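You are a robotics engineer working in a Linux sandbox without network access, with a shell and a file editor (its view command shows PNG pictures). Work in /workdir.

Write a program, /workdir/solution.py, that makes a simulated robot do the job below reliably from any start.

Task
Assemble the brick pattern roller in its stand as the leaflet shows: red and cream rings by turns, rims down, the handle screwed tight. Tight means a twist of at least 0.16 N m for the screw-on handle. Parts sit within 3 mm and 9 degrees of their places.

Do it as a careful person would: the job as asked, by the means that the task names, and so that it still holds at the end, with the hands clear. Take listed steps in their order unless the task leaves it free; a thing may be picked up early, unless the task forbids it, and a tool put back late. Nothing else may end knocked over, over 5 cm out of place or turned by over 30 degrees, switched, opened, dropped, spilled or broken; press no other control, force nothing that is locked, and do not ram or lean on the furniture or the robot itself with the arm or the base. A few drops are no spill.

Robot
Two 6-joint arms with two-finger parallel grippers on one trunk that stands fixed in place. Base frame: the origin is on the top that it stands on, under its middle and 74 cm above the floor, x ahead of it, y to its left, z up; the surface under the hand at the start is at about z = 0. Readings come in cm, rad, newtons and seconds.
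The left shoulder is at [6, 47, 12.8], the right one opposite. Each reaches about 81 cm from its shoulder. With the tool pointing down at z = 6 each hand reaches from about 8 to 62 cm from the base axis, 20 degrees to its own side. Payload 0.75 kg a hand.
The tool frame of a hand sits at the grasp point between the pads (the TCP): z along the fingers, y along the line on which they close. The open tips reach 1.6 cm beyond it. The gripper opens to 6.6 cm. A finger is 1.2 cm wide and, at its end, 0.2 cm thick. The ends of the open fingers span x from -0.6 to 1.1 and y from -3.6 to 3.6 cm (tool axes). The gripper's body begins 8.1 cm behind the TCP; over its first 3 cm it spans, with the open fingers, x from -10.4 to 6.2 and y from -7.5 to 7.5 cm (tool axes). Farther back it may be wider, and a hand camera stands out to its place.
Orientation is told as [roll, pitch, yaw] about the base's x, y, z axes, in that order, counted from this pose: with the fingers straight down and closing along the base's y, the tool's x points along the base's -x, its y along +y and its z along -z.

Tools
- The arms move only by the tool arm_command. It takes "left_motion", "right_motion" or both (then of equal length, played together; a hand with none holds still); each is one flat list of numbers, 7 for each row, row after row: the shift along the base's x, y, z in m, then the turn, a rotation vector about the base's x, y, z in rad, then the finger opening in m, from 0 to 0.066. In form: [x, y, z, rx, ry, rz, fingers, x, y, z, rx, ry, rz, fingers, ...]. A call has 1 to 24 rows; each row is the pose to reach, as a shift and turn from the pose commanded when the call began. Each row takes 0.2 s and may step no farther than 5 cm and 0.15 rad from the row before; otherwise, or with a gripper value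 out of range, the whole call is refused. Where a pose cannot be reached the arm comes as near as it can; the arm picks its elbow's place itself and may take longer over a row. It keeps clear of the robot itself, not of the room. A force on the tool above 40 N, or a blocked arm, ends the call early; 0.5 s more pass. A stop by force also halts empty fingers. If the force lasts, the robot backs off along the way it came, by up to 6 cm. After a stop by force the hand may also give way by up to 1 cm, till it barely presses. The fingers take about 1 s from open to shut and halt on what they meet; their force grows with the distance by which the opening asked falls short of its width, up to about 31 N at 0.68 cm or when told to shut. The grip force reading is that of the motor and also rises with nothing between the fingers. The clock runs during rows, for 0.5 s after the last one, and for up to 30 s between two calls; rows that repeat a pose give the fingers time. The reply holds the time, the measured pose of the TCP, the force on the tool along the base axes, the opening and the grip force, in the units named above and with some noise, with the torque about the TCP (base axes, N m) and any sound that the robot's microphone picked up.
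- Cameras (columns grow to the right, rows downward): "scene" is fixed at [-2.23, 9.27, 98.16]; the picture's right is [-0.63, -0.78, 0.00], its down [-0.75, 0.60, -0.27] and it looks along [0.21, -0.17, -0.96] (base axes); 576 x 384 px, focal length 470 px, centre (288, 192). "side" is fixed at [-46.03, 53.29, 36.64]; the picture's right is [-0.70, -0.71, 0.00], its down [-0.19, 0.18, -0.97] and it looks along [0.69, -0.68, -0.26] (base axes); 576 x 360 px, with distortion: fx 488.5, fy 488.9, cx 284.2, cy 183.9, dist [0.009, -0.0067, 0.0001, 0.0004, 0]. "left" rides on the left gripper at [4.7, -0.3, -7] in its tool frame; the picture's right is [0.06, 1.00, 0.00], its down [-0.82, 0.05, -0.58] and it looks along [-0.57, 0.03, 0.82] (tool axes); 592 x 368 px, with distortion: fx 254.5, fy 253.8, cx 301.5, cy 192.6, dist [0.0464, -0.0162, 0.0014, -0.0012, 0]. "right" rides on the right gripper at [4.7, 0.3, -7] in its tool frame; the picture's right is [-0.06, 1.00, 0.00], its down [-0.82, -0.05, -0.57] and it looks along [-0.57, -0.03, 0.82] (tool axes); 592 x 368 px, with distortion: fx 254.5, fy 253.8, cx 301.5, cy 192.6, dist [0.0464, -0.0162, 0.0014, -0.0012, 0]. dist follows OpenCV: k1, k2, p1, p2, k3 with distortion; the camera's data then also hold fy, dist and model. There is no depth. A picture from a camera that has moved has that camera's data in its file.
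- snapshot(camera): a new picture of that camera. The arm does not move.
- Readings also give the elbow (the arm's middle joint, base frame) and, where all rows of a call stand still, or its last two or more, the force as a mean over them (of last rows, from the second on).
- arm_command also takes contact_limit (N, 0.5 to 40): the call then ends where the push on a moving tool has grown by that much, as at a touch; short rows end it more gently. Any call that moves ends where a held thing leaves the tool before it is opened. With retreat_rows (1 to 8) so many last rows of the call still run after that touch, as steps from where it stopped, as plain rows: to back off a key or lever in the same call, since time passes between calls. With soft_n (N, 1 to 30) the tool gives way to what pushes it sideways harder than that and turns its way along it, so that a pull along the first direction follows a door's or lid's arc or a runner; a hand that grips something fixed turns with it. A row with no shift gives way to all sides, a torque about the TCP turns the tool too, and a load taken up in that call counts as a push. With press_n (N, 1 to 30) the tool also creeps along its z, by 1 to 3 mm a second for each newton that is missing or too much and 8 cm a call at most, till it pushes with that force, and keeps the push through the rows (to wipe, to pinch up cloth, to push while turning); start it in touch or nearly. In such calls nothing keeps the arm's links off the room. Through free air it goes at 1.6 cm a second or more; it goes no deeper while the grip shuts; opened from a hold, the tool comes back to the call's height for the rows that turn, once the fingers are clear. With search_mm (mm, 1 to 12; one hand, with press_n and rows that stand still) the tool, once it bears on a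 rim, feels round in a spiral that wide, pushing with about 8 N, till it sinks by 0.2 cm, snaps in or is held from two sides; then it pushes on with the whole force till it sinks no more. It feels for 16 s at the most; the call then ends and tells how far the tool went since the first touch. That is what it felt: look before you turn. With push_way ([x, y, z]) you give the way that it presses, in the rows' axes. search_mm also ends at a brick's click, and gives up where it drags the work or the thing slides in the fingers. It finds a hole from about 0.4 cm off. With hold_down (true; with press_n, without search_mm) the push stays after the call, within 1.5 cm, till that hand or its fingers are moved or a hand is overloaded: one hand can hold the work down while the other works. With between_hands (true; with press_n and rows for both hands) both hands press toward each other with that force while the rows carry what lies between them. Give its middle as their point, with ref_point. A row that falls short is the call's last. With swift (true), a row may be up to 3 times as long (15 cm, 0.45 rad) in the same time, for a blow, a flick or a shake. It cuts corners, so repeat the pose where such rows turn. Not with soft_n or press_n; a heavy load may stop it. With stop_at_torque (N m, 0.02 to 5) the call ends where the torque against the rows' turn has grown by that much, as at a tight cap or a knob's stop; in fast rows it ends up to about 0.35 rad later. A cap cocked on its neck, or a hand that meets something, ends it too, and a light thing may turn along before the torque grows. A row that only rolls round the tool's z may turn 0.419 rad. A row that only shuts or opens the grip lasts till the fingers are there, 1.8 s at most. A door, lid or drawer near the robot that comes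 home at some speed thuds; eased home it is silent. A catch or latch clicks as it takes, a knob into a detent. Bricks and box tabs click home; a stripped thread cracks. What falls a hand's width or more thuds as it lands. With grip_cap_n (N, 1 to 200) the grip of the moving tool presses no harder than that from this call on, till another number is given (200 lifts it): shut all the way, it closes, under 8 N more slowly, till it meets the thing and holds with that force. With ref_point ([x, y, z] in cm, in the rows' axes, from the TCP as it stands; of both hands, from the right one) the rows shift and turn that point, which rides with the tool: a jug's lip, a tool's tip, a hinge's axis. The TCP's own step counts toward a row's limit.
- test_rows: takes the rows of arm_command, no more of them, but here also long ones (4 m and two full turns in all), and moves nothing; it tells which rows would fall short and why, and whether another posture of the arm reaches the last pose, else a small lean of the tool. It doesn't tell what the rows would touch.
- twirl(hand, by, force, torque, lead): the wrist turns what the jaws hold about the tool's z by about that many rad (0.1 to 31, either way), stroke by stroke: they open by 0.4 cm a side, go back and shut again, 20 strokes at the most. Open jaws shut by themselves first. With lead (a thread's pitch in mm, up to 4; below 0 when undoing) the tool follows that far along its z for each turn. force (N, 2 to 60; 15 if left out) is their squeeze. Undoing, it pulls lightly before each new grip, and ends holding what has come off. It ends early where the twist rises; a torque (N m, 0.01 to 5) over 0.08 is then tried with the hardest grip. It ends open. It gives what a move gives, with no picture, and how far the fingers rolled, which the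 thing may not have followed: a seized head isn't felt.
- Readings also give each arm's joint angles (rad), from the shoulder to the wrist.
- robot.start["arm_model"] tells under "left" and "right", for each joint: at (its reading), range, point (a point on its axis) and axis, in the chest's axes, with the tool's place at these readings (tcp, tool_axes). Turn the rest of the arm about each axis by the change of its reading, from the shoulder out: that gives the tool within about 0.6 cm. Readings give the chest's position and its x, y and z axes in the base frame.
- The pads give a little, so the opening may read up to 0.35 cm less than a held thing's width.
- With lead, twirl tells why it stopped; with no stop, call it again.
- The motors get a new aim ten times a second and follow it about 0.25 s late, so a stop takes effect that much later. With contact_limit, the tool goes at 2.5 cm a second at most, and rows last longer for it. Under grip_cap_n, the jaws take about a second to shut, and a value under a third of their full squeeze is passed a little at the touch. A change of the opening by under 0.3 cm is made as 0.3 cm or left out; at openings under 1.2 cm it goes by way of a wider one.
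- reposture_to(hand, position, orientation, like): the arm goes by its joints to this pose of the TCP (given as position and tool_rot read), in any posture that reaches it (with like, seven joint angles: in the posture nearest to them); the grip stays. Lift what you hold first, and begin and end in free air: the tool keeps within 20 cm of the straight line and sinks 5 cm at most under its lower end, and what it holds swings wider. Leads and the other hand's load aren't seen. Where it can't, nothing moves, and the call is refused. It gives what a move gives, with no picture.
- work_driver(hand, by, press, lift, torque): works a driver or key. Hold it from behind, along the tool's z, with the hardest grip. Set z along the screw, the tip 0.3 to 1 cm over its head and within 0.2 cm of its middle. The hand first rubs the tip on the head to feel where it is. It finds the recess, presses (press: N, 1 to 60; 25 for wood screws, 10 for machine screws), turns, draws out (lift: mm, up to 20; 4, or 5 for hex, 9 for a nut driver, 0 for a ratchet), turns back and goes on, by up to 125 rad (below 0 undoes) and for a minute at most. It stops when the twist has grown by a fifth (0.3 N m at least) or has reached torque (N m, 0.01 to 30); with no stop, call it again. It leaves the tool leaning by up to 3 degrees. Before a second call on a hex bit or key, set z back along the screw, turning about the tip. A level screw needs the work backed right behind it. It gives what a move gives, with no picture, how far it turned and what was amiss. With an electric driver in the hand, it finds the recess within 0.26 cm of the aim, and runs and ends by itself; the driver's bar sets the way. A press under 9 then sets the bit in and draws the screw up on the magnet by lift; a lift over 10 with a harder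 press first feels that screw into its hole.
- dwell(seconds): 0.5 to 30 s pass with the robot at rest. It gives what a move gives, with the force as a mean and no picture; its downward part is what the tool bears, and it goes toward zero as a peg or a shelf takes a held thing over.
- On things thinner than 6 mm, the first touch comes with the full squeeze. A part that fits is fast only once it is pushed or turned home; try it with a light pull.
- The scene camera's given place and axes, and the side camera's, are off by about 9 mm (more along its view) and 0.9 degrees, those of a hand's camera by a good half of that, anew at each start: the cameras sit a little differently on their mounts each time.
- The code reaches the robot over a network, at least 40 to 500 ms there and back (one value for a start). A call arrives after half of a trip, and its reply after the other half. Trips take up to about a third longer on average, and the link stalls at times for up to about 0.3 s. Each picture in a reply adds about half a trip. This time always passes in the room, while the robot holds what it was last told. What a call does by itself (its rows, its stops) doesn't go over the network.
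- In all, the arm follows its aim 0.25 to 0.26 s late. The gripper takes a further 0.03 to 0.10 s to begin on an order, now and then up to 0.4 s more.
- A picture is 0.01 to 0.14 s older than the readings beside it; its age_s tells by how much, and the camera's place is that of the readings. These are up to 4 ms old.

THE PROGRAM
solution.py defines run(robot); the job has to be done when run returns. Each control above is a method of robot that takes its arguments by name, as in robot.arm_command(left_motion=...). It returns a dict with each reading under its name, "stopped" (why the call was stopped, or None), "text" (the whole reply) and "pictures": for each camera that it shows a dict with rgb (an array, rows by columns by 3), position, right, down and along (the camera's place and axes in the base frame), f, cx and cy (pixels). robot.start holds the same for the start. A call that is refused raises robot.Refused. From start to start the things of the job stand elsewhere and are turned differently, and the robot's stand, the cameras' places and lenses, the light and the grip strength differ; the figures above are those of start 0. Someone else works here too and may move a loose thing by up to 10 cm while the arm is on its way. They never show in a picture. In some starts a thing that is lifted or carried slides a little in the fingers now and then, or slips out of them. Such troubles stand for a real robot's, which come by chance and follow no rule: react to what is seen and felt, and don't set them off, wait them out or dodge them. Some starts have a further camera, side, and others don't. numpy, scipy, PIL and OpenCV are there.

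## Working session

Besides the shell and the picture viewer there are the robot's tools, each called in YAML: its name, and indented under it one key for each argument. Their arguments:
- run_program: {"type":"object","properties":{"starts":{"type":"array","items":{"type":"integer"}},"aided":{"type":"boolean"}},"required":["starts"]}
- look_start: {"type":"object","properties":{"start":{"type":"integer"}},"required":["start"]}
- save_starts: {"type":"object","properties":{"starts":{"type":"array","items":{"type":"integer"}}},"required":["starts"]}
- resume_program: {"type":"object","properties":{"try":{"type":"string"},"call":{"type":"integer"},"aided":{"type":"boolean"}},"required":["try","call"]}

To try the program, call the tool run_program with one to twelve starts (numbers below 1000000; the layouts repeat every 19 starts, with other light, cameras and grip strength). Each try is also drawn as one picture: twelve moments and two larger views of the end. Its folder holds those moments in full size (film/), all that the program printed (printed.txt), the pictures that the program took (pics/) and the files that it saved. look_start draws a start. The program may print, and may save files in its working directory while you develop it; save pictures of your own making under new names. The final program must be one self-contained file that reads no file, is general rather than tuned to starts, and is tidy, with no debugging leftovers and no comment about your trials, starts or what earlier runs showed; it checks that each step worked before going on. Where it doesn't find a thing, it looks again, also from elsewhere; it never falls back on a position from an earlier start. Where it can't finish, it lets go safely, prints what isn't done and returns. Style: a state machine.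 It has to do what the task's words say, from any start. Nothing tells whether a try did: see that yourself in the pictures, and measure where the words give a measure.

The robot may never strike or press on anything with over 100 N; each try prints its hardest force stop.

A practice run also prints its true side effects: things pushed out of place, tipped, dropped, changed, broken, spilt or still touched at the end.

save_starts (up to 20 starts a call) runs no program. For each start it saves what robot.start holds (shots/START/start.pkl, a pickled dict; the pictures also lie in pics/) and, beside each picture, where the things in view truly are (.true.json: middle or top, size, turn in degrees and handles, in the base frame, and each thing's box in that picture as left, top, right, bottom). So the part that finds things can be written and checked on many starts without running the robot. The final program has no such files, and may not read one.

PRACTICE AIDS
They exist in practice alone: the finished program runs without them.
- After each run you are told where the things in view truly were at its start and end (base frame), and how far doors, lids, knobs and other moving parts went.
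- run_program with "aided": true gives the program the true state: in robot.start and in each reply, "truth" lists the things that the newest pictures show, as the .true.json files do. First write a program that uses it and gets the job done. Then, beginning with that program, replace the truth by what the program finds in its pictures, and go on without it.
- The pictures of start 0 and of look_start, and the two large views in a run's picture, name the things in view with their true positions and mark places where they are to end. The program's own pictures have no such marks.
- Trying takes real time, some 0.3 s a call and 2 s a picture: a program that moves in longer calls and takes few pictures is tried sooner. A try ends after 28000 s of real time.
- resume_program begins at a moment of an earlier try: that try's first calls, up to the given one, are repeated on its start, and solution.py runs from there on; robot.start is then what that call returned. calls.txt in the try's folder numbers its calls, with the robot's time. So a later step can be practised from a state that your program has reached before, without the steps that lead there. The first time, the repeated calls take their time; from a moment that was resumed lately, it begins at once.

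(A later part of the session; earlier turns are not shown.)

run_program:
  starts: [5021,5022,5023,5024,5025,5026,5027,5028,5029,5030,5031,5032]

```text
start 5021: the program ran to its end; ended at 1037 s after 699 calls; force stops 0; side effects: none; picture: runs/050_start5021/film.png
truly, at the start (base frame, cm): roller stand middle [22.1, -2.8, 2.5], turned -96.0 degrees; roller axle middle [43.6, -17.9, 5.8], turned 0.0 degrees; end disc middle [16.5, -19.0, 1.3], turned -90.0 degrees; red pattern ring middle [16.4, 19.3, 1.4], turned -109.0 degrees; cream pattern ring middle [24.5, 12.0, 1.4], turned -90.0 degrees; red pattern ring middle [16.0, 12.0, 1.4], turned -90.0 degrees; cream pattern ring middle [34.3, 22.8, 1.4], turned -139.0 degrees; red pattern ring middle [25.1, 26.2, 1.3], turned 141.0 degrees; cream pattern ring middle [33.0, 12.0, 1.4], turned -90.0 degrees; end disc middle [30.5, -19.0, 1.3], turned -90.0 degrees; screw-on handle middle [16.5, -28.0, 3.6], turned -90.0 degrees; ring parts board middle [24.5, 16.5, 0.4], turned -90.0 degrees; roller leaflet middle [53.5, -5.8, 13.3], turned -91.0 degrees; axle parts board middle [24.5, -23.5, 1.9], turned -90.0 degrees; grey trial tile middle [56.0, -41.5, 0.4], turned -99.0 degrees
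truly, at the end (base frame, cm): roller stand middle [22.1, -2.8, 2.5], turned -96.0 degrees; roller axle middle [22.1, -2.8, 9.1], turned 172.0 degrees; end disc middle [22.1, -2.8, 15.1], turned 169.0 degrees; red pattern ring middle [22.1, -2.8, 13.0], turned -100.0 degrees; cream pattern ring middle [22.1, -2.8, 14.1], turned -101.0 degrees; red pattern ring middle [22.1, -2.8, 10.8], turned -10.0 degrees; cream pattern ring middle [22.1, -2.8, 11.9], turned 170.0 degrees; red pattern ring middle [22.1, -2.8, 8.6], turned -99.0 degrees; cream pattern ring middle [22.1, -2.8, 9.7], turned 171.0 degrees; end disc middle [22.1, -2.8, 7.6], turned 82.0 degrees; screw-on handle middle [22.1, -2.8, 18.3], turned 27.0 degrees; axle parts board middle [24.5, -23.5, 1.9], turned -90.0 degrees; ring parts board middle [24.5, 16.5, 0.4], turned -90.0 degrees; sealed plaster tub middle [53.5, 56.5, 6.4], turned -75.0 degrees; grey trial tile middle [56.0, -41.5, 0.4], turned -99.0 degrees
Setback: the axle did not go on.
Setback: the red ring is not as it was seen.
The roller is assembled, and its handle is tightened to 0.32 N m.

start 5022: the program ran to its end; ended at 1010 s after 737 calls; force stops 0; side effects: none; picture: runs/050_start5022/film.png
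truly, at the start (base frame, cm): roller stand middle [17.4, -5.5, 2.5], turned -90.0 degrees; roller axle middle [39.0, -18.1, 6.1], turned 88.0 degrees; end disc middle [33.2, -24.9, 1.1], turned 93.0 degrees; red pattern ring middle [6.2, 21.6, 1.3], turned -157.0 degrees; cream pattern ring middle [18.2, 12.5, 1.4], turned 103.0 degrees; red pattern ring middle [8.0, 12.5, 1.4], turned 171.0 degrees; cream pattern ring middle [28.0, 21.0, 1.4], turned -90.0 degrees; red pattern ring middle [18.4, 24.7, 1.4], turned 6.0 degrees; cream pattern ring middle [30.8, 12.8, 1.4], turned 60.0 degrees; end disc middle [25.5, -19.0, 1.3], turned -90.0 degrees; screw-on handle middle [11.5, -28.0, 3.6], turned -90.0 degrees; roller leaflet middle [47.6, -3.5, 13.3], turned -90.0 degrees; ring parts board middle [19.5, 16.5, 0.4], turned -90.0 degrees; axle parts board middle [19.5, -23.5, 1.9], turned -90.0 degrees; grey trial tile middle [51.0, -41.5, 0.4], turned -99.0 degrees
truly, at the end (base frame, cm): roller stand middle [17.4, -5.5, 2.5], turned -90.0 degrees; roller axle middle [17.4, -5.5, 9.1], turned -91.0 degrees; end disc middle [17.4, -5.5, 7.6], turned -92.0 degrees; red pattern ring middle [17.4, -5.5, 13.0], turned -94.0 degrees; cream pattern ring middle [17.4, -5.5, 14.1], turned 86.0 degrees; red pattern ring middle [17.4, -5.5, 10.8], turned 177.0 degrees; cream pattern ring middle [17.4, -5.5, 11.9], turned -94.0 degrees; red pattern ring middle [17.4, -5.5, 8.6], turned -3.0 degrees; cream pattern ring middle [17.4, -5.5, 9.7], turned 87.0 degrees; end disc middle [17.4, -5.5, 15.1], turned -95.0 degrees; screw-on handle middle [17.4, -5.5, 18.3], turned -11.0 degrees; axle parts board middle [19.5, -23.5, 1.9], turned -90.0 degrees; sealed plaster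 tub middle [48.5, 56.5, 6.4], turned -75.0 degrees; ring parts board middle [19.6, 16.5, 0.4], turned -90.0 degrees; grey trial tile middle [51.0, -41.5, 0.4], turned -99.0 degrees; red trial tile middle [51.0, -58.5, 0.4], turned -84.0 degrees
Setback: the axle is not as it was seen.
The roller is assembled, and its handle is tightened to 0.32 N m.

start 5023: the program ran to its end; ended at 829 s after 633 calls; force stops 0; side effects: none; picture: runs/050_start5023/film.png
truly, at the start (base frame, cm): roller stand middle [22.2, 3.0, 2.5], turned -83.0 degrees; roller axle middle [37.1, -24.8, 8.1], turned 13.0 degrees; end disc middle [16.5, -14.0, 1.3], turned -90.0 degrees; red pattern ring middle [12.8, 26.6, 1.4], turned -137.0 degrees; cream pattern ring middle [25.4, 19.1, 1.4], turned -122.0 degrees; red pattern ring middle [16.0, 17.0, 1.4], turned -90.0 degrees; cream pattern ring middle [37.9, 31.1, 1.1], turned -84.0 degrees; red pattern ring middle [23.0, 29.2, 1.4], turned -33.0 degrees; cream pattern ring middle [33.0, 17.0, 1.4], turned -90.0 degrees; end disc middle [30.5, -14.0, 1.3], turned -90.0 degrees; screw-on handle middle [16.5, -23.0, 3.6], turned -90.0 degrees; roller leaflet middle [52.1, -2.4, 13.3], turned -90.0 degrees; ring parts board middle [24.5, 21.5, 0.4], turned -90.0 degrees; axle parts board middle [24.5, -18.5, 1.9], turned -90.0 degrees; grey trial tile middle [56.0, -36.5, 0.4], turned -99.0 degrees; sealed plaster tub middle [53.5, 61.5, 6.4], turned -75.0 degrees
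truly, at the end (base frame, cm): roller stand middle [22.2, 3.0, 2.5], turned -83.0 degrees; roller axle middle [22.2, 3.0, 9.1], turned 94.0 degrees; end disc middle [22.2, 3.0, 15.1], turned -89.0 degrees; red pattern ring middle [22.2, 3.0, 10.8], turned 3.0 degrees; cream pattern ring middle [22.2, 3.0, 14.1], turned -88.0 degrees; red pattern ring middle [22.2, 3.0, 13.0], turned 2.0 degrees; cream pattern ring middle [22.2, 3.0, 9.7], turned -177.0 degrees; red pattern ring middle [22.2, 3.0, 8.6], turned 3.0 degrees; cream pattern ring middle [22.2, 3.0, 11.9], turned -178.0 degrees; end disc middle [22.2, 3.0, 7.6], turned -86.0 degrees; screw-on handle middle [22.2, 3.0, 18.3], turned 24.0 degrees; ring parts board middle [24.4, 21.6, 0.4], turned -90.0 degrees; axle parts board middle [24.5, -18.5, 1.9], turned -90.0 degrees; sealed plaster tub middle [53.5, 61.5, 6.4], turned -75.0 degrees; grey trial tile middle [56.0, -36.5, 0.4], turned -99.0 degrees; red trial tile middle [56.0, -53.5, 0.4], turned -84.0 degrees
The roller is assembled, and its handle is tightened to 0.31 N m.

start 5024: the program ran to its end; ended at 4529 s after 1882 calls; force stops 0; side effects: none; picture: runs/050_start5024/film.png
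truly, at the start (base frame, cm): roller stand middle [21.6, -2.1, 2.5], turned -88.0 degrees; roller axle middle [49.3, -33.4, 1.3], turned -85.0 degrees; end disc middle [16.5, -19.0, 1.3], turned -90.0 degrees; red pattern ring middle [16.0, 21.0, 1.4], turned -90.0 degrees; cream pattern ring middle [24.5, 12.0, 1.4], turned -90.0 degrees; red pattern ring middle [17.5, 13.7, 1.4], turned 147.0 degrees; cream pattern ring middle [33.3, 18.7, 1.4], turned 56.0 degrees; red pattern ring middle [27.1, 26.9, 1.1], turned 164.0 degrees; cream pattern ring middle [33.0, 12.0, 1.4], turned -90.0 degrees; end disc middle [30.5, -19.0, 1.3], turned -90.0 degrees; screw-on handle middle [16.5, -28.0, 3.6], turned -90.0 degrees; ring parts board middle [24.5, 16.5, 0.4], turned -90.0 degrees; axle parts board middle [24.5, -23.5, 1.9], turned -90.0 degrees; roller leaflet middle [52.4, -0.6, 13.3], turned -91.0 degrees; grey trial tile middle [56.0, -41.5, 0.4], turned -99.0 degrees
truly, at the end (base frame, cm): roller stand middle [21.6, -2.1, 2.5], turned -88.0 degrees; roller axle middle [36.0, -51.6, 1.3], turned -22.0 degrees; end disc middle [16.5, -19.0, 1.3], turned -90.0 degrees; red pattern ring middle [16.0, 21.0, 1.4], turned -90.0 degrees; cream pattern ring middle [24.5, 12.0, 1.4], turned -90.0 degrees; red pattern ring middle [17.5, 13.7, 1.4], turned 147.0 degrees; cream pattern ring middle [33.3, 18.7, 1.4], turned 56.0 degrees; red pattern ring middle [27.1, 26.9, 1.1], turned 164.0 degrees; cream pattern ring middle [33.0, 12.0, 1.4], turned -90.0 degrees; end disc middle [30.5, -19.0, 1.3], turned -90.0 degrees; screw-on handle middle [16.5, -28.0, 3.6], turned -90.0 degrees; axle parts board middle [24.5, -23.5, 1.9], turned -90.0 degrees; ring parts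 board middle [24.5, 16.5, 0.4], turned -90.0 degrees; sealed plaster tub middle [53.5, 56.5, 6.4], turned -75.0 degrees; grey trial tile middle [56.0, -41.5, 0.4], turned -99.0 degrees
Setback: the axle lay awkwardly.
Setback: the axle slipped out of the fingers.
Setback: no axle is within sight and reach.
Setback: the axle is not as it was seen.
Setback: no axle is within sight and reach.
Setback: no axle is within sight and reach.
Setback: no axle is within sight and reach.
Setback: no axle is within sight and reach.
Setback: no axle is within sight and reach.
Setback: no axle is within sight and reach.
Setback: no axle is within sight and reach.
Setback: no axle is within sight and reach.
Setback: no axle is within sight and reach.
Setback: no axle is within sight and reach.
Setback: no axle is within sight and reach.
Setback: no axle is within sight and reach.
Setback: no axle is within sight and reach.
Stopped: no axle is within sight and reach. Still to be put on: axle, end disc, red ring, cream ring, red ring, cream ring, red ring, cream ring, end disc, handle. The handle is not screwed home.

start 5025: the program ran to its end; ended at 985 s after 606 calls; force stops 0; side effects: none; picture: runs/050_start5025/film.png
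truly, at the start (base frame, cm): roller stand middle [27.1, -4.0, 2.5], turned -94.0 degrees; roller axle middle [35.5, -27.5, 8.3], turned -90.0 degrees; end disc middle [21.5, -19.0, 1.3], turned -90.0 degrees; red pattern ring middle [24.8, 21.5, 1.4], turned 28.0 degrees; cream pattern ring middle [29.5, 12.0, 1.4], turned -90.0 degrees; red pattern ring middle [20.7, 13.5, 1.4], turned -177.0 degrees; cream pattern ring middle [41.2, 19.1, 1.4], turned 168.0 degrees; red pattern ring middle [33.9, 26.5, 1.2], turned 163.0 degrees; cream pattern ring middle [38.0, 12.0, 1.4], turned -90.0 degrees; end disc middle [35.5, -19.0, 1.3], turned -90.0 degrees; screw-on handle middle [21.5, -28.0, 3.6], turned -90.0 degrees; ring parts board middle [29.5, 16.5, 0.4], turned -90.0 degrees; axle parts board middle [29.5, -23.5, 1.9], turned -90.0 degrees; roller leaflet middle [58.3, -3.0, 13.3], turned -90.0 degrees
truly, at the end (base frame, cm): roller stand middle [27.1, -4.0, 2.5], turned -94.0 degrees; roller axle middle [27.1, -4.0, 9.1], turned -6.0 degrees; end disc middle [27.1, -4.0, 15.1], turned 171.0 degrees; red pattern ring middle [27.1, -3.9, 10.8], turned 82.0 degrees; cream pattern ring middle [27.1, -4.0, 14.1], turned -99.0 degrees; red pattern ring middle [27.1, -4.0, 13.0], turned -98.0 degrees; cream pattern ring middle [27.1, -3.9, 9.7], turned 173.0 degrees; red pattern ring middle [27.1, -3.9, 8.6], turned -7.0 degrees; cream pattern ring middle [27.1, -4.0, 11.9], turned -98.0 degrees; end disc middle [27.1, -3.9, 7.6], turned -97.0 degrees; screw-on handle middle [27.1, -4.0, 18.3], turned -16.0 degrees; axle parts board middle [29.4, -23.5, 1.9], turned -90.0 degrees; ring parts board middle [29.5, 16.5, 0.4], turned -90.0 degrees; sealed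 plaster tub middle [58.5, 56.5, 6.4], turned -75.0 degrees
The roller is assembled, and its handle is tightened to 0.31 N m.

start 5026: the program ran to its end; ended at 1443 s after 896 calls; force stops 0; side effects: none; picture: runs/050_start5026/film.png
truly, at the start (base frame, cm): roller stand middle [16.6, 0.9, 2.5], turned -98.0 degrees; roller axle middle [24.9, -23.2, 8.3], turned -92.0 degrees; end disc middle [11.1, -14.2, 1.3], turned -92.0 degrees; red pattern ring middle [6.0, 24.3, 1.2], turned 78.0 degrees; cream pattern ring middle [19.5, 17.0, 1.4], turned -90.0 degrees; red pattern ring middle [11.0, 17.0, 1.4], turned -90.0 degrees; cream pattern ring middle [27.0, 31.5, 1.2], turned -59.0 degrees; red pattern ring middle [19.5, 26.0, 1.4], turned -90.0 degrees; cream pattern ring middle [29.8, 21.3, 1.4], turned 156.0 degrees; end disc middle [25.1, -14.7, 1.3], turned -92.0 degrees; screw-on handle middle [10.8, -23.2, 3.6], turned -92.0 degrees; roller leaflet middle [47.0, -4.7, 13.3], turned -88.0 degrees; axle parts board middle [19.0, -19.0, 1.9], turned -92.0 degrees; ring parts board middle [19.5, 21.5, 0.4], turned -90.0 degrees; sealed plaster tub middle [48.5, 61.5, 6.4], turned -75.0 degrees; grey trial tile middle [51.0, -36.5, 0.4], turned -99.0 degrees
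truly, at the end (base frame, cm): roller stand middle [16.6, 0.9, 2.5], turned -98.0 degrees; roller axle middle [16.6, 0.9, 9.1], turned -10.0 degrees; end disc middle [16.6, 0.9, 15.1], turned -104.0 degrees; red pattern ring middle [16.6, 0.9, 13.0], turned 167.0 degrees; cream pattern ring middle [16.6, 0.9, 11.9], turned -103.0 degrees; red pattern ring middle [16.6, 0.9, 8.6], turned -101.0 degrees; cream pattern ring middle [16.6, 0.9, 9.7], turned 78.0 degrees; red pattern ring middle [16.6, 0.9, 10.8], turned -102.0 degrees; cream pattern ring middle [16.6, 0.9, 14.1], turned 77.0 degrees; end disc middle [16.6, 0.9, 7.6], turned -101.0 degrees; screw-on handle middle [16.6, 0.9, 18.3], turned -21.0 degrees; ring parts board middle [19.4, 21.6, 0.4], turned -90.0 degrees; axle parts board middle [18.9, -19.0, 1.9], turned -92.0 degrees; sealed plaster tub middle [48.5, 61.5, 6.4], turned -75.0 degrees; grey trial tile middle [51.0, -36.5, 0.4], turned -99.0 degrees; red trial tile middle [51.0, -53.5, 0.4], turned -84.0 degrees
Setback: the red ring is not as it was seen.
Setback: no red ring is within sight and reach.
Setback: no red ring is within sight and reach.
Setback: no red ring is within sight and reach.
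Setback: the fingers did not get round the red ring.
Setback: the fingers did not get round the red ring.
Setback: the fingers did not get round the red ring.
Setback: the fingers did not get round the red ring.
Setback: the fingers did not get round the red ring.
Setback: the fingers did not get round the red ring.
The roller is assembled, and its handle is tightened to 0.34 N m.

start 5027: the program ran to its end; ended at 946 s after 637 calls; force stops 0; side effects: none; picture: runs/050_start5027/film.png
truly, at the start (base frame, cm): roller stand middle [17.5, -3.8, 2.5], turned -76.0 degrees; roller axle middle [43.1, -32.5, 1.4], turned -98.0 degrees; end disc middle [11.5, -19.0, 1.3], turned -90.0 degrees; red pattern ring middle [10.5, 18.8, 1.4], turned 4.0 degrees; cream pattern ring middle [19.8, 12.3, 1.4], turned -92.0 degrees; red pattern ring middle [11.3, 12.5, 1.4], turned -92.0 degrees; cream pattern ring middle [27.0, 24.8, 1.4], turned 122.0 degrees; red pattern ring middle [18.9, 26.9, 1.2], turned 96.0 degrees; cream pattern ring middle [29.6, 12.2, 1.4], turned 82.0 degrees; end disc middle [25.5, -19.0, 1.3], turned -90.0 degrees; screw-on handle middle [11.5, -28.0, 3.6], turned -90.0 degrees; roller leaflet middle [48.0, -2.9, 13.3], turned -91.0 degrees; ring parts board middle [20.0, 16.8, 0.4], turned -92.0 degrees; axle parts board middle [19.5, -23.5, 1.9], turned -90.0 degrees; grey trial tile middle [51.0, -41.7, 0.4], turned -98.0 degrees
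truly, at the end (base frame, cm): roller stand middle [17.5, -3.8, 2.5], turned -76.0 degrees; roller axle middle [17.5, -3.8, 9.1], turned 12.0 degrees; end disc middle [17.5, -3.8, 15.1], turned -172.0 degrees; red pattern ring middle [17.5, -3.8, 13.0], turned 9.0 degrees; cream pattern ring middle [17.5, -3.8, 14.1], turned -81.0 degrees; red pattern ring middle [17.5, -3.7, 8.6], turned -79.0 degrees; cream pattern ring middle [17.5, -3.8, 9.7], turned 101.0 degrees; red pattern ring middle [17.5, -3.8, 10.8], turned -80.0 degrees; cream pattern ring middle [17.5, -3.8, 11.9], turned 100.0 degrees; end disc middle [17.5, -3.8, 7.6], turned -79.0 degrees; screw-on handle middle [17.5, -3.8, 18.3], turned 78.0 degrees; axle parts board middle [19.5, -23.5, 1.9], turned -90.0 degrees; sealed plaster tub middle [48.5, 56.5, 6.4], turned -75.0 degrees; ring parts board middle [19.8, 17.0, 0.4], turned -92.0 degrees; grey trial tile middle [51.0, -41.7, 0.4], turned -98.0 degrees; red trial tile middle [51.0, -58.5, 0.4], turned -84.0 degrees
Setback: the axle lay awkwardly.
The roller is assembled, and its handle is tightened to 0.32 N m.

start 5028: the program ran to its end; ended at 1466 s after 749 calls; force stops 0; side effects: none; picture: runs/050_start5028/film.png
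truly, at the start (base frame, cm): roller stand middle [23.0, -9.5, 2.5], turned -80.0 degrees; roller axle middle [43.8, -29.1, 5.5], turned 177.0 degrees; end disc middle [16.5, -24.0, 1.3], turned -90.0 degrees; red pattern ring middle [16.0, 16.0, 1.4], turned -90.0 degrees; cream pattern ring middle [24.5, 7.0, 1.4], turned -90.0 degrees; red pattern ring middle [15.0, 9.1, 1.4], turned 134.0 degrees; cream pattern ring middle [32.4, 18.0, 1.4], turned -59.0 degrees; red pattern ring middle [24.5, 16.0, 1.4], turned -90.0 degrees; cream pattern ring middle [35.6, 9.1, 1.4], turned 65.0 degrees; end disc middle [30.5, -24.0, 1.3], turned -90.0 degrees; screw-on handle middle [16.5, -33.0, 3.6], turned -90.0 degrees; ring parts board middle [24.5, 11.5, 0.4], turned -90.0 degrees; axle parts board middle [24.5, -28.5, 1.9], turned -90.0 degrees; roller leaflet middle [52.4, -7.9, 13.3], turned -86.0 degrees; grey trial tile middle [56.0, -46.5, 0.4], turned -99.0 degrees
truly, at the end (base frame, cm): roller stand middle [23.0, -9.5, 2.5], turned -80.0 degrees; roller axle middle [23.0, -9.5, 9.1], turned -81.0 degrees; end disc middle [23.0, -9.5, 15.1], turned -176.0 degrees; red pattern ring middle [23.0, -9.5, 13.0], turned 5.0 degrees; cream pattern ring middle [23.0, -9.5, 9.7], turned -83.0 degrees; red pattern ring middle [23.0, -9.5, 10.8], turned -174.0 degrees; cream pattern ring middle [23.0, -9.5, 11.9], turned 7.0 degrees; red pattern ring middle [23.0, -9.5, 8.6], turned 7.0 degrees; cream pattern ring middle [23.0, -9.5, 14.1], turned 95.0 degrees; end disc middle [23.0, -9.5, 7.6], turned -82.0 degrees; screw-on handle middle [23.0, -9.5, 18.3], turned -20.0 degrees; axle parts board middle [24.5, -28.5, 1.9], turned -90.0 degrees; ring parts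 board middle [24.5, 11.5, 0.4], turned -90.0 degrees; grey trial tile middle [56.0, -46.5, 0.4], turned -99.0 degrees
Setback: the end disc slipped out of the fingers.
Setback: the end disc is not as it was seen.
The roller is assembled, and its handle is tightened to 0.35 N m.

start 5029: the program ran to its end; ended at 920 s after 636 calls; force stops 0; side effects: none; picture: runs/050_start5029/film.png
truly, at the start (base frame, cm): roller stand middle [18.2, -4.8, 2.5], turned -92.0 degrees; roller axle middle [44.1, -30.4, 1.3], turned -79.0 degrees; end disc middle [11.5, -19.0, 1.3], turned -90.0 degrees; red pattern ring middle [11.0, 21.0, 1.4], turned -90.0 degrees; cream pattern ring middle [24.2, 12.4, 1.4], turned -25.0 degrees; red pattern ring middle [11.8, 14.4, 1.4], turned 22.0 degrees; cream pattern ring middle [31.1, 22.9, 1.4], turned -55.0 degrees; red pattern ring middle [22.0, 24.9, 1.4], turned -26.0 degrees; cream pattern ring middle [33.0, 12.3, 1.2], turned 74.0 degrees; end disc middle [25.5, -19.0, 1.3], turned -90.0 degrees; screw-on handle middle [11.5, -28.0, 3.6], turned -90.0 degrees; roller leaflet middle [48.5, -4.7, 13.3], turned -89.0 degrees; ring parts board middle [19.5, 16.5, 0.4], turned -90.0 degrees; axle parts board middle [19.5, -23.5, 1.9], turned -90.0 degrees; grey trial tile middle [51.0, -41.5, 0.4], turned -99.0 degrees
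truly, at the end (base frame, cm): roller stand middle [18.2, -4.8, 2.5], turned -92.0 degrees; roller axle middle [18.2, -4.8, 9.1], turned 86.0 degrees; end disc middle [18.3, -4.7, 7.6], turned -95.0 degrees; red pattern ring middle [18.2, -4.8, 13.0], turned -7.0 degrees; cream pattern ring middle [18.2, -4.8, 14.1], turned -8.0 degrees; red pattern ring middle [18.3, -4.8, 10.8], turned 84.0 degrees; cream pattern ring middle [18.2, -4.8, 11.9], turned -7.0 degrees; red pattern ring middle [18.3, -4.7, 8.6], turned -6.0 degrees; cream pattern ring middle [18.2, -4.7, 9.7], turned -96.0 degrees; end disc middle [18.2, -4.8, 15.1], turned 82.0 degrees; screw-on handle middle [18.2, -4.8, 18.3], turned 58.0 degrees; axle parts board middle [19.5, -23.5, 1.9], turned -90.0 degrees; sealed plaster tub middle [48.5, 56.5, 6.4], turned -75.0 degrees; grey trial tile middle [51.0, -41.5, 0.4], turned -99.0 degrees; ring parts board middle [19.4, 16.5, 0.4], turned -90.0 degrees; red trial tile middle [51.0, -58.5, 0.4], turned -84.0 degrees
Setback: the axle lay awkwardly.
The roller is assembled, and its handle is tightened to 0.32 N m.

start 5030: the program ran to its end; ended at 880 s after 662 calls; force stops 0; side effects: none; picture: runs/050_start5030/film.png
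truly, at the start (base frame, cm): roller stand middle [16.1, -3.0, 2.5], turned -99.0 degrees; roller axle middle [24.9, -27.9, 8.3], turned -88.0 degrees; end disc middle [10.6, -19.8, 1.3], turned -88.0 degrees; red pattern ring middle [13.6, 20.6, 1.4], turned -77.0 degrees; cream pattern ring middle [19.8, 13.2, 1.4], turned -92.0 degrees; red pattern ring middle [11.3, 13.6, 1.4], turned -92.0 degrees; cream pattern ring middle [28.6, 21.9, 1.4], turned -92.0 degrees; red pattern ring middle [20.6, 20.0, 1.4], turned -178.0 degrees; cream pattern ring middle [32.7, 14.0, 1.4], turned 65.0 degrees; end disc middle [32.5, -23.5, 1.1], turned -83.0 degrees; screw-on handle middle [10.9, -28.8, 3.6], turned -88.0 degrees; ring parts board middle [19.9, 17.7, 0.4], turned -92.0 degrees; roller leaflet middle [47.5, -4.1, 13.3], turned -89.0 degrees; axle parts board middle [18.8, -24.1, 1.9], turned -88.0 degrees; grey trial tile middle [51.0, -41.5, 0.4], turned -99.0 degrees
truly, at the end (base frame, cm): roller stand middle [16.1, -3.0, 2.5], turned -99.0 degrees; roller axle middle [16.1, -3.0, 9.1], turned 79.0 degrees; end disc middle [16.1, -3.0, 15.1], turned 166.0 degrees; red pattern ring middle [16.1, -3.0, 13.0], turned -14.0 degrees; cream pattern ring middle [16.1, -3.0, 11.9], turned -103.0 degrees; red pattern ring middle [16.1, -3.0, 8.6], turned -102.0 degrees; cream pattern ring middle [16.1, -3.0, 9.7], turned -103.0 degrees; red pattern ring middle [16.1, -3.0, 10.8], turned 167.0 degrees; cream pattern ring middle [16.1, -3.0, 14.1], turned 166.0 degrees; end disc middle [16.1, -3.0, 7.6], turned 78.0 degrees; screw-on handle middle [16.1, -3.0, 18.3], turned 83.0 degrees; axle parts board middle [18.7, -24.1, 1.9], turned -88.0 degrees; sealed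 plaster tub middle [48.5, 56.5, 6.4], turned -75.0 degrees; grey trial tile middle [51.0, -41.5, 0.4], turned -99.0 degrees; ring parts board middle [19.9, 17.8, 0.4], turned -92.0 degrees; red trial tile middle [51.0, -58.5, 0.4], turned -84.0 degrees
The roller is assembled, and its handle is tightened to 0.32 N m.

start 5031: the program ran to its end; ended at 971 s after 719 calls; force stops 0; side effects: none; picture: runs/050_start5031/film.png
truly, at the start (base frame, cm): roller stand middle [15.6, -0.6, 2.5], turned -92.0 degrees; roller axle middle [38.4, -19.6, 5.8], turned -87.0 degrees; end disc middle [10.8, -14.8, 1.3], turned -88.0 degrees; red pattern ring middle [9.4, 24.2, 1.4], turned 136.0 degrees; cream pattern ring middle [22.4, 17.9, 1.4], turned -15.0 degrees; red pattern ring middle [11.0, 17.0, 1.4], turned -90.0 degrees; cream pattern ring middle [24.7, 28.8, 1.4], turned -70.0 degrees; red pattern ring middle [17.8, 27.6, 1.4], turned 100.0 degrees; cream pattern ring middle [30.8, 21.3, 1.4], turned 103.0 degrees; end disc middle [24.8, -14.3, 1.3], turned -88.0 degrees; screw-on handle middle [11.1, -23.8, 3.6], turned -88.0 degrees; roller leaflet middle [47.4, 0.3, 13.3], turned -89.0 degrees; ring parts board middle [19.5, 21.5, 0.4], turned -90.0 degrees; axle parts board middle [18.9, -19.0, 1.9], turned -88.0 degrees; sealed plaster tub middle [48.5, 61.5, 6.4], turned -75.0 degrees
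truly, at the end (base frame, cm): roller stand middle [15.6, -0.6, 2.5], turned -92.0 degrees; roller axle middle [15.6, -0.6, 9.1], turned 86.0 degrees; end disc middle [15.6, -0.6, 15.1], turned -98.0 degrees; red pattern ring middle [15.6, -0.6, 13.0], turned 173.0 degrees; cream pattern ring middle [15.6, -0.6, 14.1], turned -7.0 degrees; red pattern ring middle [15.6, -0.6, 10.8], turned -96.0 degrees; cream pattern ring middle [15.6, -0.6, 9.7], turned -96.0 degrees; red pattern ring middle [15.6, -0.6, 8.6], turned 85.0 degrees; cream pattern ring middle [15.6, -0.6, 11.9], turned -97.0 degrees; end disc middle [15.6, -0.6, 7.6], turned 175.0 degrees; screw-on handle middle [15.6, -0.6, 18.3], turned -19.0 degrees; ring parts board middle [19.5, 21.5, 0.4], turned -90.0 degrees; axle parts board middle [18.9, -19.0, 1.9], turned -88.0 degrees; sealed plaster tub middle [48.5, 61.5, 6.4], turned -75.0 degrees; grey trial tile middle [51.0, -36.5, 0.4], turned -99.0 degrees; red trial tile middle [51.0, -53.5, 0.4], turned -84.0 degrees
Setback: the axle did not go on.
The roller is assembled, and its handle is tightened to 0.31 N m.

start 5032: the program ran to its end; ended at 1116 s after 726 calls; force stops 0; side effects: none; picture: runs/050_start5032/film.png
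truly, at the start (base frame, cm): roller stand middle [15.6, 2.0, 2.5], turned -83.0 degrees; roller axle middle [32.8, -38.9, 1.3], turned 2.0 degrees; end disc middle [11.5, -14.0, 1.3], turned -90.0 degrees; red pattern ring middle [11.0, 26.0, 1.4], turned -90.0 degrees; cream pattern ring middle [21.2, 16.9, 1.4], turned 8.0 degrees; red pattern ring middle [9.4, 19.1, 1.4], turned -141.0 degrees; cream pattern ring middle [29.6, 26.5, 1.4], turned 24.0 degrees; red pattern ring middle [18.8, 28.5, 1.4], turned 17.0 degrees; cream pattern ring middle [31.4, 18.5, 1.4], turned 166.0 degrees; end disc middle [25.5, -14.0, 1.3], turned -90.0 degrees; screw-on handle middle [11.5, -23.0, 3.6], turned -90.0 degrees; roller leaflet middle [46.5, 6.8, 13.3], turned -93.0 degrees; ring parts board middle [19.5, 21.5, 0.4], turned -90.0 degrees; axle parts board middle [19.5, -18.5, 1.9], turned -90.0 degrees; grey trial tile middle [51.0, -36.5, 0.4], turned -99.0 degrees
truly, at the end (base frame, cm): roller stand middle [15.6, 2.0, 2.5], turned -83.0 degrees; roller axle middle [15.6, 2.0, 9.1], turned -175.0 degrees; end disc middle [15.6, 2.0, 15.1], turned -89.0 degrees; red pattern ring middle [15.6, 2.0, 10.8], turned -177.0 degrees; cream pattern ring middle [15.6, 2.0, 14.1], turned 91.0 degrees; red pattern ring middle [15.6, 2.0, 13.0], turned -88.0 degrees; cream pattern ring middle [15.6, 2.0, 11.9], turned 2.0 degrees; red pattern ring middle [15.6, 2.0, 8.6], turned 4.0 degrees; cream pattern ring middle [15.6, 2.0, 9.7], turned 93.0 degrees; end disc middle [15.6, 2.0, 7.6], turned -176.0 degrees; screw-on handle middle [15.6, 2.0, 18.3], turned -38.0 degrees; ring parts board middle [19.5, 21.5, 0.4], turned -90.0 degrees; axle parts board middle [19.5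, -18.5, 1.9], turned -90.0 degrees; sealed plaster tub middle [48.5, 61.5, 6.4], turned -75.0 degrees; grey trial tile middle [51.0, -36.5, 0.4], turned -99.0 degrees; red trial tile middle [51.0, -53.5, 0.4], turned -84.0 degrees
Setback: the red ring is not as it was seen.
The roller is assembled, and its handle is tightened to 0.32 N m.
```

```bash
cd /workdir; cat src/survey.py | sed -n 1,272p
```

```text
from world import *

WORK_AREA = (-7, 58, -46, 46)
LOOKING_FLOOR = 16.5
FLAT = (1.0, 1.0, 0.3, 0.02, 0.02, 0.15)


class Calibration:
    """Finds the arms' joint offsets and camera mounts from pictures of the fingers, the boards and the stand."""

    def __init__(self, world):
        self.arms, self.marks, self.sightings = world.arms, world.all(BOARD, STAND), []
        self.mounts, self.places = [arm.mount for arm in self.arms], np.array([t.pose for t in self.marks])
        arm_spread = [0.03, 0.015, 0.015, 0.07, 0.04, 0.07, 0.5, 0.5, 0.7, 0.012, 0.012, 0.012]
        self.spread = np.array(2 * arm_spread + len(self.marks) * [3, 3, 0.08, 0.002, 0.002, 0.1])
        self.values = np.zeros(len(self.spread))

    def run(self, views):
        """Calibrate from views (arm, joint readings, picture), whose pictures get their true poses. False if
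        they show too little."""
        for arm in self.arms:
            if not self.find_fingers(arm, [picture for owner, _, picture in views if owner is arm]):
                return False
        self.solve()
        for view in views:
            self.sight(*view, roughly=True)
            self.solve()
        for _ in range(2):
            del self.sightings[len(self.arms):]
            seen = [self.sight(*view) for view in views]
            self.solve()
        for arm, reading, picture in views:
            picture.pose = arm.chain.tool(reading + arm.offsets) @ arm.mount
        log('calibration', seen, np.round(self.errors, 1), self.values)  # DEV
        return all(sum(count for count, view in zip(seen, views) if view[0] is arm) >= 6 for arm in self.arms)

    def note(self, arm, reading, mark, seen, information, play):
        """Keep the pose of a mark (-1: the fingers) as the camera saw it; play is the camera's own (cm, rad)."""
        to_mark = adjoint(inv(seen))
        scatter = np.linalg.inv(information) + to_mark @ np.diag(np.repeat(play, 3) ** 2) @ to_mark.T
        self.sightings.append((self.arms.index(arm), reading, mark, seen, np.linalg.cholesky(np.linalg.inv(scatter)).T))

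    def find_fingers(self, arm, pictures):
        """The fingers are what stays dark in all of a camera's pictures."""
        if len(pictures) < 4:
            return False
        light = np.median([picture.tone.mean(2) for picture in pictures], 0)
        grey = 255 * ramp(light / np.median(light[:len(light) // 3]), 0.55, 0.85)
        silhouette, fingers = Picture(dict(pictures[0].data, rgb=np.dstack(3 * [grey]))), Fingers(arm.width)
        for picture in pictures + [silhouette]:
            picture.pose = arm.mount
        found = []
        for _ in range(4):
            guess = fingers.pattern.polish([silhouette], np.eye(4), (0.6, 0.6, 0.9, 0.003, 0.003, 0.003),
                                           (0.5, 0.4, 0.3, 0.2, 0.15, 0.12), 600)[0]
            found.append(fit([silhouette], fingers, guess, (0.3, 0.3, 0.3, 0.02, 0.02, 0.02)))
        tool, support, information = fit(pictures, fingers, max(found, key=lambda item: item[1])[0],
                                         (0.5, 0.5, 0.5, 0.05, 0.05, 0.05), reaches=(3, 2, 2))
        log('fingers', arm.side, [round(f[1], 2) for f in found], round(support, 2), tool[:3, 3])  # DEV
        self.note(arm, arm.reading, -1, inv(arm.mount) @ tool, information, (0.01, 0.002))
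        for picture in pictures:
            for hull in fingers.hulls():
                picture.block(carry(tool, hull), 3)
        return support > 0.55

    def sight(self, arm, reading, picture, roughly=False):
        """Note the marks that a picture shows, and tell how many they are."""
        picture.pose, before = arm.chain.tool(reading + arm.offsets) @ arm.mount, len(self.sightings)
        spread = np.repeat((0.4, 0.012), 3)
        if roughly:
            align(picture, self.marks, (1.2, 1.2, 1.0, 0.05, 0.05, 0.06))
        for index, mark in enumerate(self.marks):
            pose, support, information = fit([picture], mark.shape, mark.pose, spread, reaches=(8, 6, 4, 3, 2, 2))
            if support > 0.45:
                gained = information - np.diag(0.98 / spread ** 2)
                self.note(arm, reading, index, inv(picture.pose) @ pose, gained, (0.1, 0.003))
        return len(self.sightings) - before

    def solve(self):
        sides, readings, marks, seen, weights = (np.array(column) for column in zip(*self.sightings))

        def misfits(values):
            tools, mounts = np.zeros_like(seen), np.zeros_like(seen)
            for k, arm in enumerate(self.arms):
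                own = values[12 * k:12 * k + 12]
                tools[sides == k] = arm.chain.tool(readings[sides == k] + own[:6])
                mounts[sides == k] = nudge(self.mounts[k], own[6:])
            poses = np.where((marks < 0)[:, None, None], tools, nudge(self.places, values[24:].reshape(-1, 6))[marks])
            errors = (weights @ step_between(seen, inv(tools @ mounts) @ poses)[..., None])[..., 0]
            size = (errors ** 2).sum(1, keepdims=True) / 16 + 1e-9
            return np.r_[(errors * np.sqrt(np.log1p(size) / size)).ravel(), values / self.spread]

        result = least_squares(misfits, self.values, x_scale=self.spread, ftol=1e-4, max_nfev=30)
        self.values = result.x
        self.errors = norm(result.fun[:-len(self.values)].reshape(-1, 6))  # DEV
        for k, arm in enumerate(self.arms):
            own = self.values[12 * k:12 * k + 12]
            arm.offsets, arm.mount = own[:6], nudge(self.mounts[k], own[6:])
        for mark, pose in zip(self.marks, nudge(self.places, self.values[24:].reshape(-1, 6))):
            mark.pose = pose


def align(picture, marks, spread):
    """Correct a picture's pose so that the marks lie where it shows them."""
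    pattern = Pattern(*[mark.kind.pattern.placed(inv(picture.pose) @ mark.pose) for mark in marks])
    tries = [pattern.polish([picture], picture.pose, spread, (2.5, 2, 1.5, 1.1, 0.8, 0.6, 0.4, 0.3), 500) for _ in range(2)]
    moved = max(tries, key=lambda found: found[1])[0]
    picture.pose = picture.pose @ inv(moved) @ picture.pose


def lying(heading, tilt=QUARTER + 0.09, height=1.75):
    """The pose of the axle or the handle when it lies or leans, with the middle of its wood over the origin."""
    return frame(height * UP, about_z(heading) @ about_y(tilt)) @ frame(-2.5 * UP)


def resting(kind):
    """The ways in which a loose part may be at rest over the origin, each as a list of poses."""
    ways = [[np.eye(4)]]
    if kind not in WASHERS:
        ways.append([lying(heading) for heading in np.arange(32) * np.pi / 16])
    if kind is AXLE:
        ways.append([lying(heading, tilt, 2.5) for tilt in (0.55, 0.7, 0.85, 1.0) for heading in np.arange(-3, 4) * 0.15])
    return ways


def nearest(pictures, thing, count=4):
    """The few pictures that show a thing best; none in which it is far off or mostly hidden."""
    points = carry(thing.pose, thing.shape.points[::5])
    shown = [p.free[p.index(p.project(carry(inv(p.pose), points)))].mean() / apart(p.pose, thing.pose) for p in pictures]
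    return [pictures[k] for k in np.argsort(shown)[::-1][:count] if shown[k] > 0.018]


def rim_up(picture, ring):
    """Whether a near picture shows a ring with its rim on top."""
    spread = np.repeat((0.3, 0.05), 3)
    usual, turned = (best_fit([picture], shape, ring.pose, spread)[1] for shape in (ring.kind.shape, RIM_UP))
    log('rim', ring.kind.name, np.array([usual, turned]))  # DEV
    return turned > usual


class Survey:
    """Finds the things in pictures."""

    def __init__(self, world):
        self.world = world

    def search(self, pictures, kind, poses, gap, count, spread):
        """The likeliest poses of a kind among many, refined, as (merit, pose), best first."""
        found = []
        for pose in peaks(poses, kind.pattern.score(pictures, poses, gap), count, max(2.5, 0.5 * kind.radius)):
            pose, score = kind.pattern.polish(pictures, pose, spread, gap * np.array([1, 0.7, 0.5, 0.4]), 150)
            found.append((score, pose))
        return sorted(found, key=lambda item: -item[0])

    def plates(self, pictures, kind, count, taken=()):
        """Up to count boards or stands that the pictures show, apart from some things already taken."""
        step, yaws = (2.0, np.arange(18) * 0.175) if kind is BOARD else (1.5, np.arange(6) * 0.262)
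        poses, found, things = places(WORK_AREA, step, [0], yaws), [], []
        for score, pose in self.search(pictures, kind, poses, 0.8 * step, 5, (1, 1, 0, 0, 0, 0.1)):
            pose, support, _ = fit(pictures, kind.shape, pose, (1, 1, 0.01, 0.001, 0.001, 0.1))
            found.append((score + support, pose))
        log(kind.name, [(round(m, 2), p[:2, 3]) for m, p in found])  # DEV
        for merit, pose in sorted(found, key=lambda item: -item[0]):
            if merit > 0.6 and all(apart(pose, t.pose) > 12 for t in things + list(taken)):
                things.append(Thing(kind, pose))
        return things[:count]

    def furniture(self, pictures):
        """Start the world anew with both boards, the stand and the leaflet. False if one is missing."""
        boards = self.plates(pictures, BOARD, 2)
        things = boards + self.plates(pictures, STAND, 1, boards)
        if len(things) < 3:
            return False
        self.world.things = things + self.world.all(LEAFLET)
        return self.leaflet(pictures)

    def leaflet(self, pictures):
        beyond = max(t.pose[0, 3] for t in self.world.all(BOARD)) + 8
        poses = places((beyond, beyond + 30, -35, 35), 1.0, [0], np.arange(-5, 6) * 0.05) @ LEAFLET_ON_TABLE
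        found = []
        for score, pose in self.search(pictures, LEAFLET, poses, 1.1, 4, (0.7, 0.5, 0.3, 0.01, 0.02, 0.01)):
            pose, support, _ = fit(pictures, LEAFLET.shape, pose, (1, 0.5, 0.5, 0.02, 0.03, 0.02))
            found.append((score + support + LEAFLET.pattern.score(pictures, pose[None], 3.0)[0], pose))
        log('leaflet', [(round(m, 2), p[:3, 3]) for m, p in found])  # DEV
        if found:
            self.world.things = [t for t in self.world.things if t.kind is not LEAFLET]
            self.world.things.append(Thing(LEAFLET, max(found, key=lambda item: item[0])[1]))
        return bool(found)

    def holder(self, pictures):
        """Find the block that is fixed on one of the boards."""
        poses = [board.pose @ upright(0, 0, 0, turn) @ HOLDER_ON_BOARD
                 for board in self.world.all(BOARD) for turn in (0, np.pi)]
        fits = [fit(pictures, HOLDER.shape, pose, (0.2, 0.2, 0.1, 0.005, 0.005, 0.02)) for pose in poses]
        log('holder', [round(f[1], 2) for f in fits])  # DEV
        self.world.things = [t for t in self.world.things if t.kind is not HOLDER]
        self.world.things.append(Thing(HOLDER, max(fits, key=lambda found: found[1])[0]))

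    def coloured(self, pictures, kind, poses):
        """Those of the poses at which the pictures mostly have the colour of a kind, and no known thing is."""
        inner, vote = carry(poses, [(1.5, 0, kind.height) if kind in WASHERS else (0, 0, 3.0)])[:, 0], 0
        for picture in pictures:
            at = picture.index(picture.project(carry(inv(picture.pose), inner)))
            vote = vote + picture.free[at] * (picture.suits(at, int(kind.pattern.rows[0, 8])) - 0.35)
        middles = carry(poses[vote > 0], [(0, 0, kind.height / 2 + 0.3)])[:, 0]
        return poses[vote > 0][self.world.distance(middles, tuple(self.world.all(BOARD))) > 0]

    def refine(self, pictures, thing, spread, tries=8):
        """Fit a part, whatever its turn about its axis. Gives how well the pictures bear it out (0 to 2)."""
        others = self.world.screens(thing)
        pose = best_fit(pictures, thing.shape, thing.pose, np.r_[spread, 0.3], others, tries)[0]
        turned = [fit(pictures, thing.shape, pose @ upright(0, 0, 0, turn), (0.1, 0.1, 0.1, 0.02, 0.02, 0.2),
                      others, (3, 2, 2)) for turn in np.arange(-3, 3) * QUARTER / 6]
        pose = max(turned, key=lambda found: found[1])[0]
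        turn = upright(0, 0, 0, yaw_of(inv(thing.pose) @ pose))
        doubt = np.r_[np.full(3, max(spread[:3])), spread[3:], 0.5]
        thing.pose, support, _ = fit(pictures, thing.shape, thing.pose @ turn, doubt, others, (3, 2, 2), pose)
        thing.support = support  # DEV
        return thing.kind.merit(support, pictures, thing.pose, others)

    def confirm(self, picture, thing):
        """Fit a part in a near picture, where it is thought to be or else round there. Gives the merit."""
        guess, found = thing.pose, []
        for spread, tries in (((0.3, 0.3, 0.3, 0.04, 0.04), 8), ((0.7, 0.7, 0.5, 0.08, 0.08), 36)):
            thing.pose = guess
            found.append((self.refine([picture], thing, spread, tries), thing.pose))
            if found[-1][0] > 1.25:
                break
        merit, thing.pose = max(found, key=lambda item: item[0])
        return merit

    def guesses(self, pictures, kind, count):
        """Rough poses in which the pictures may show parts of a kind."""
        spots = places(WORK_AREA, 0.8, [0], [0])
        spots[:, 2, 3] = self.world.ground(spots[:, :3, 3])
        poses = [holder.pose @ frame(HOLDER_FLOOR * UP) for holder in self.world.all(HOLDER) if kind is AXLE]
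        for way in resting(kind):
            likely = np.vstack([self.coloured(pictures, kind, spots @ pose) for pose in way])
            poses += [pose for _, pose in self.search(pictures, kind, likely, 0.7, count, (0.4, 0.4, 0.4, 0.08, 0.08, 0))]
        return poses

    def candidates(self, pictures, kind, count):
        """Likely parts of a kind, each with its merit. That is less for one that isn't upright, seems to hang in
        the air or to be sunk in, or shows in one picture only."""
        spread, tries = ((0.3, 0.3, 0.3, 0.12, 0.12), 6) if kind in WASHERS else ((0.5, 0.5, 1.0, 0.12, 0.12), 14)
        for thing in (Thing(kind, pose) for pose in self.guesses(pictures, kind, count + 3)):
            best = nearest(pictures, thing)
            if best:
                merit, points = self.refine(best, thing, spread, tries), carry(thing.pose, thing.shape.points)
                gap = abs((points[:, 2] - self.world.ground(points)).min())
                thing.raw = merit, gap, len(best)  # DEV
                doubt = 0.2 * ramp(tilt_of(thing.pose), 0.1, 0.3) + 0.3 * ramp(gap, 0.4, 1.2) + 0.15 * (len(best) == 1)
                yield merit - doubt, thing

    def vacant(self, thing):
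        """Whether no known part is where a thing is."""
        core = carry(thing.pose, np.outer(np.linspace(0.2, 0.8, 5) * thing.kind.height, UP))
        return all(t.shape.distance(carry(inv(t.pose), core)).min() > 0.3 for t in self.world.all(AXLE, HANDLE, *WASHERS))

    def parts(self, pictures, kinds):
        """Add to the world the parts of the listed kinds that the pictures show. Gives the missing kinds."""
        found = [item for kind in dict.fromkeys(kinds) for item in self.candidates(pictures, kind, kinds.count(kind))]
        self.found = found  # DEV
        missing = list(kinds)
        for merit, thing in sorted(found, key=lambda item: -item[0] - 0.2 * (item[1].kind is AXLE)):
            ok = 0  # DEV
            if thing.kind in missing and merit > 0.8 and self.vacant(thing):
                missing.remove(thing.kind)
                self.world.things.append(thing)
                ok = 1  # DEV
            if merit > 0.7: log('  part', '*' * ok, thing.kind.name, '%.2f %.2f' % (merit, thing.support), np.round(thing.pose[:3, 3], 1), round(np.degrees(tilt_of(thing.pose))))  # DEV
        return missing
```

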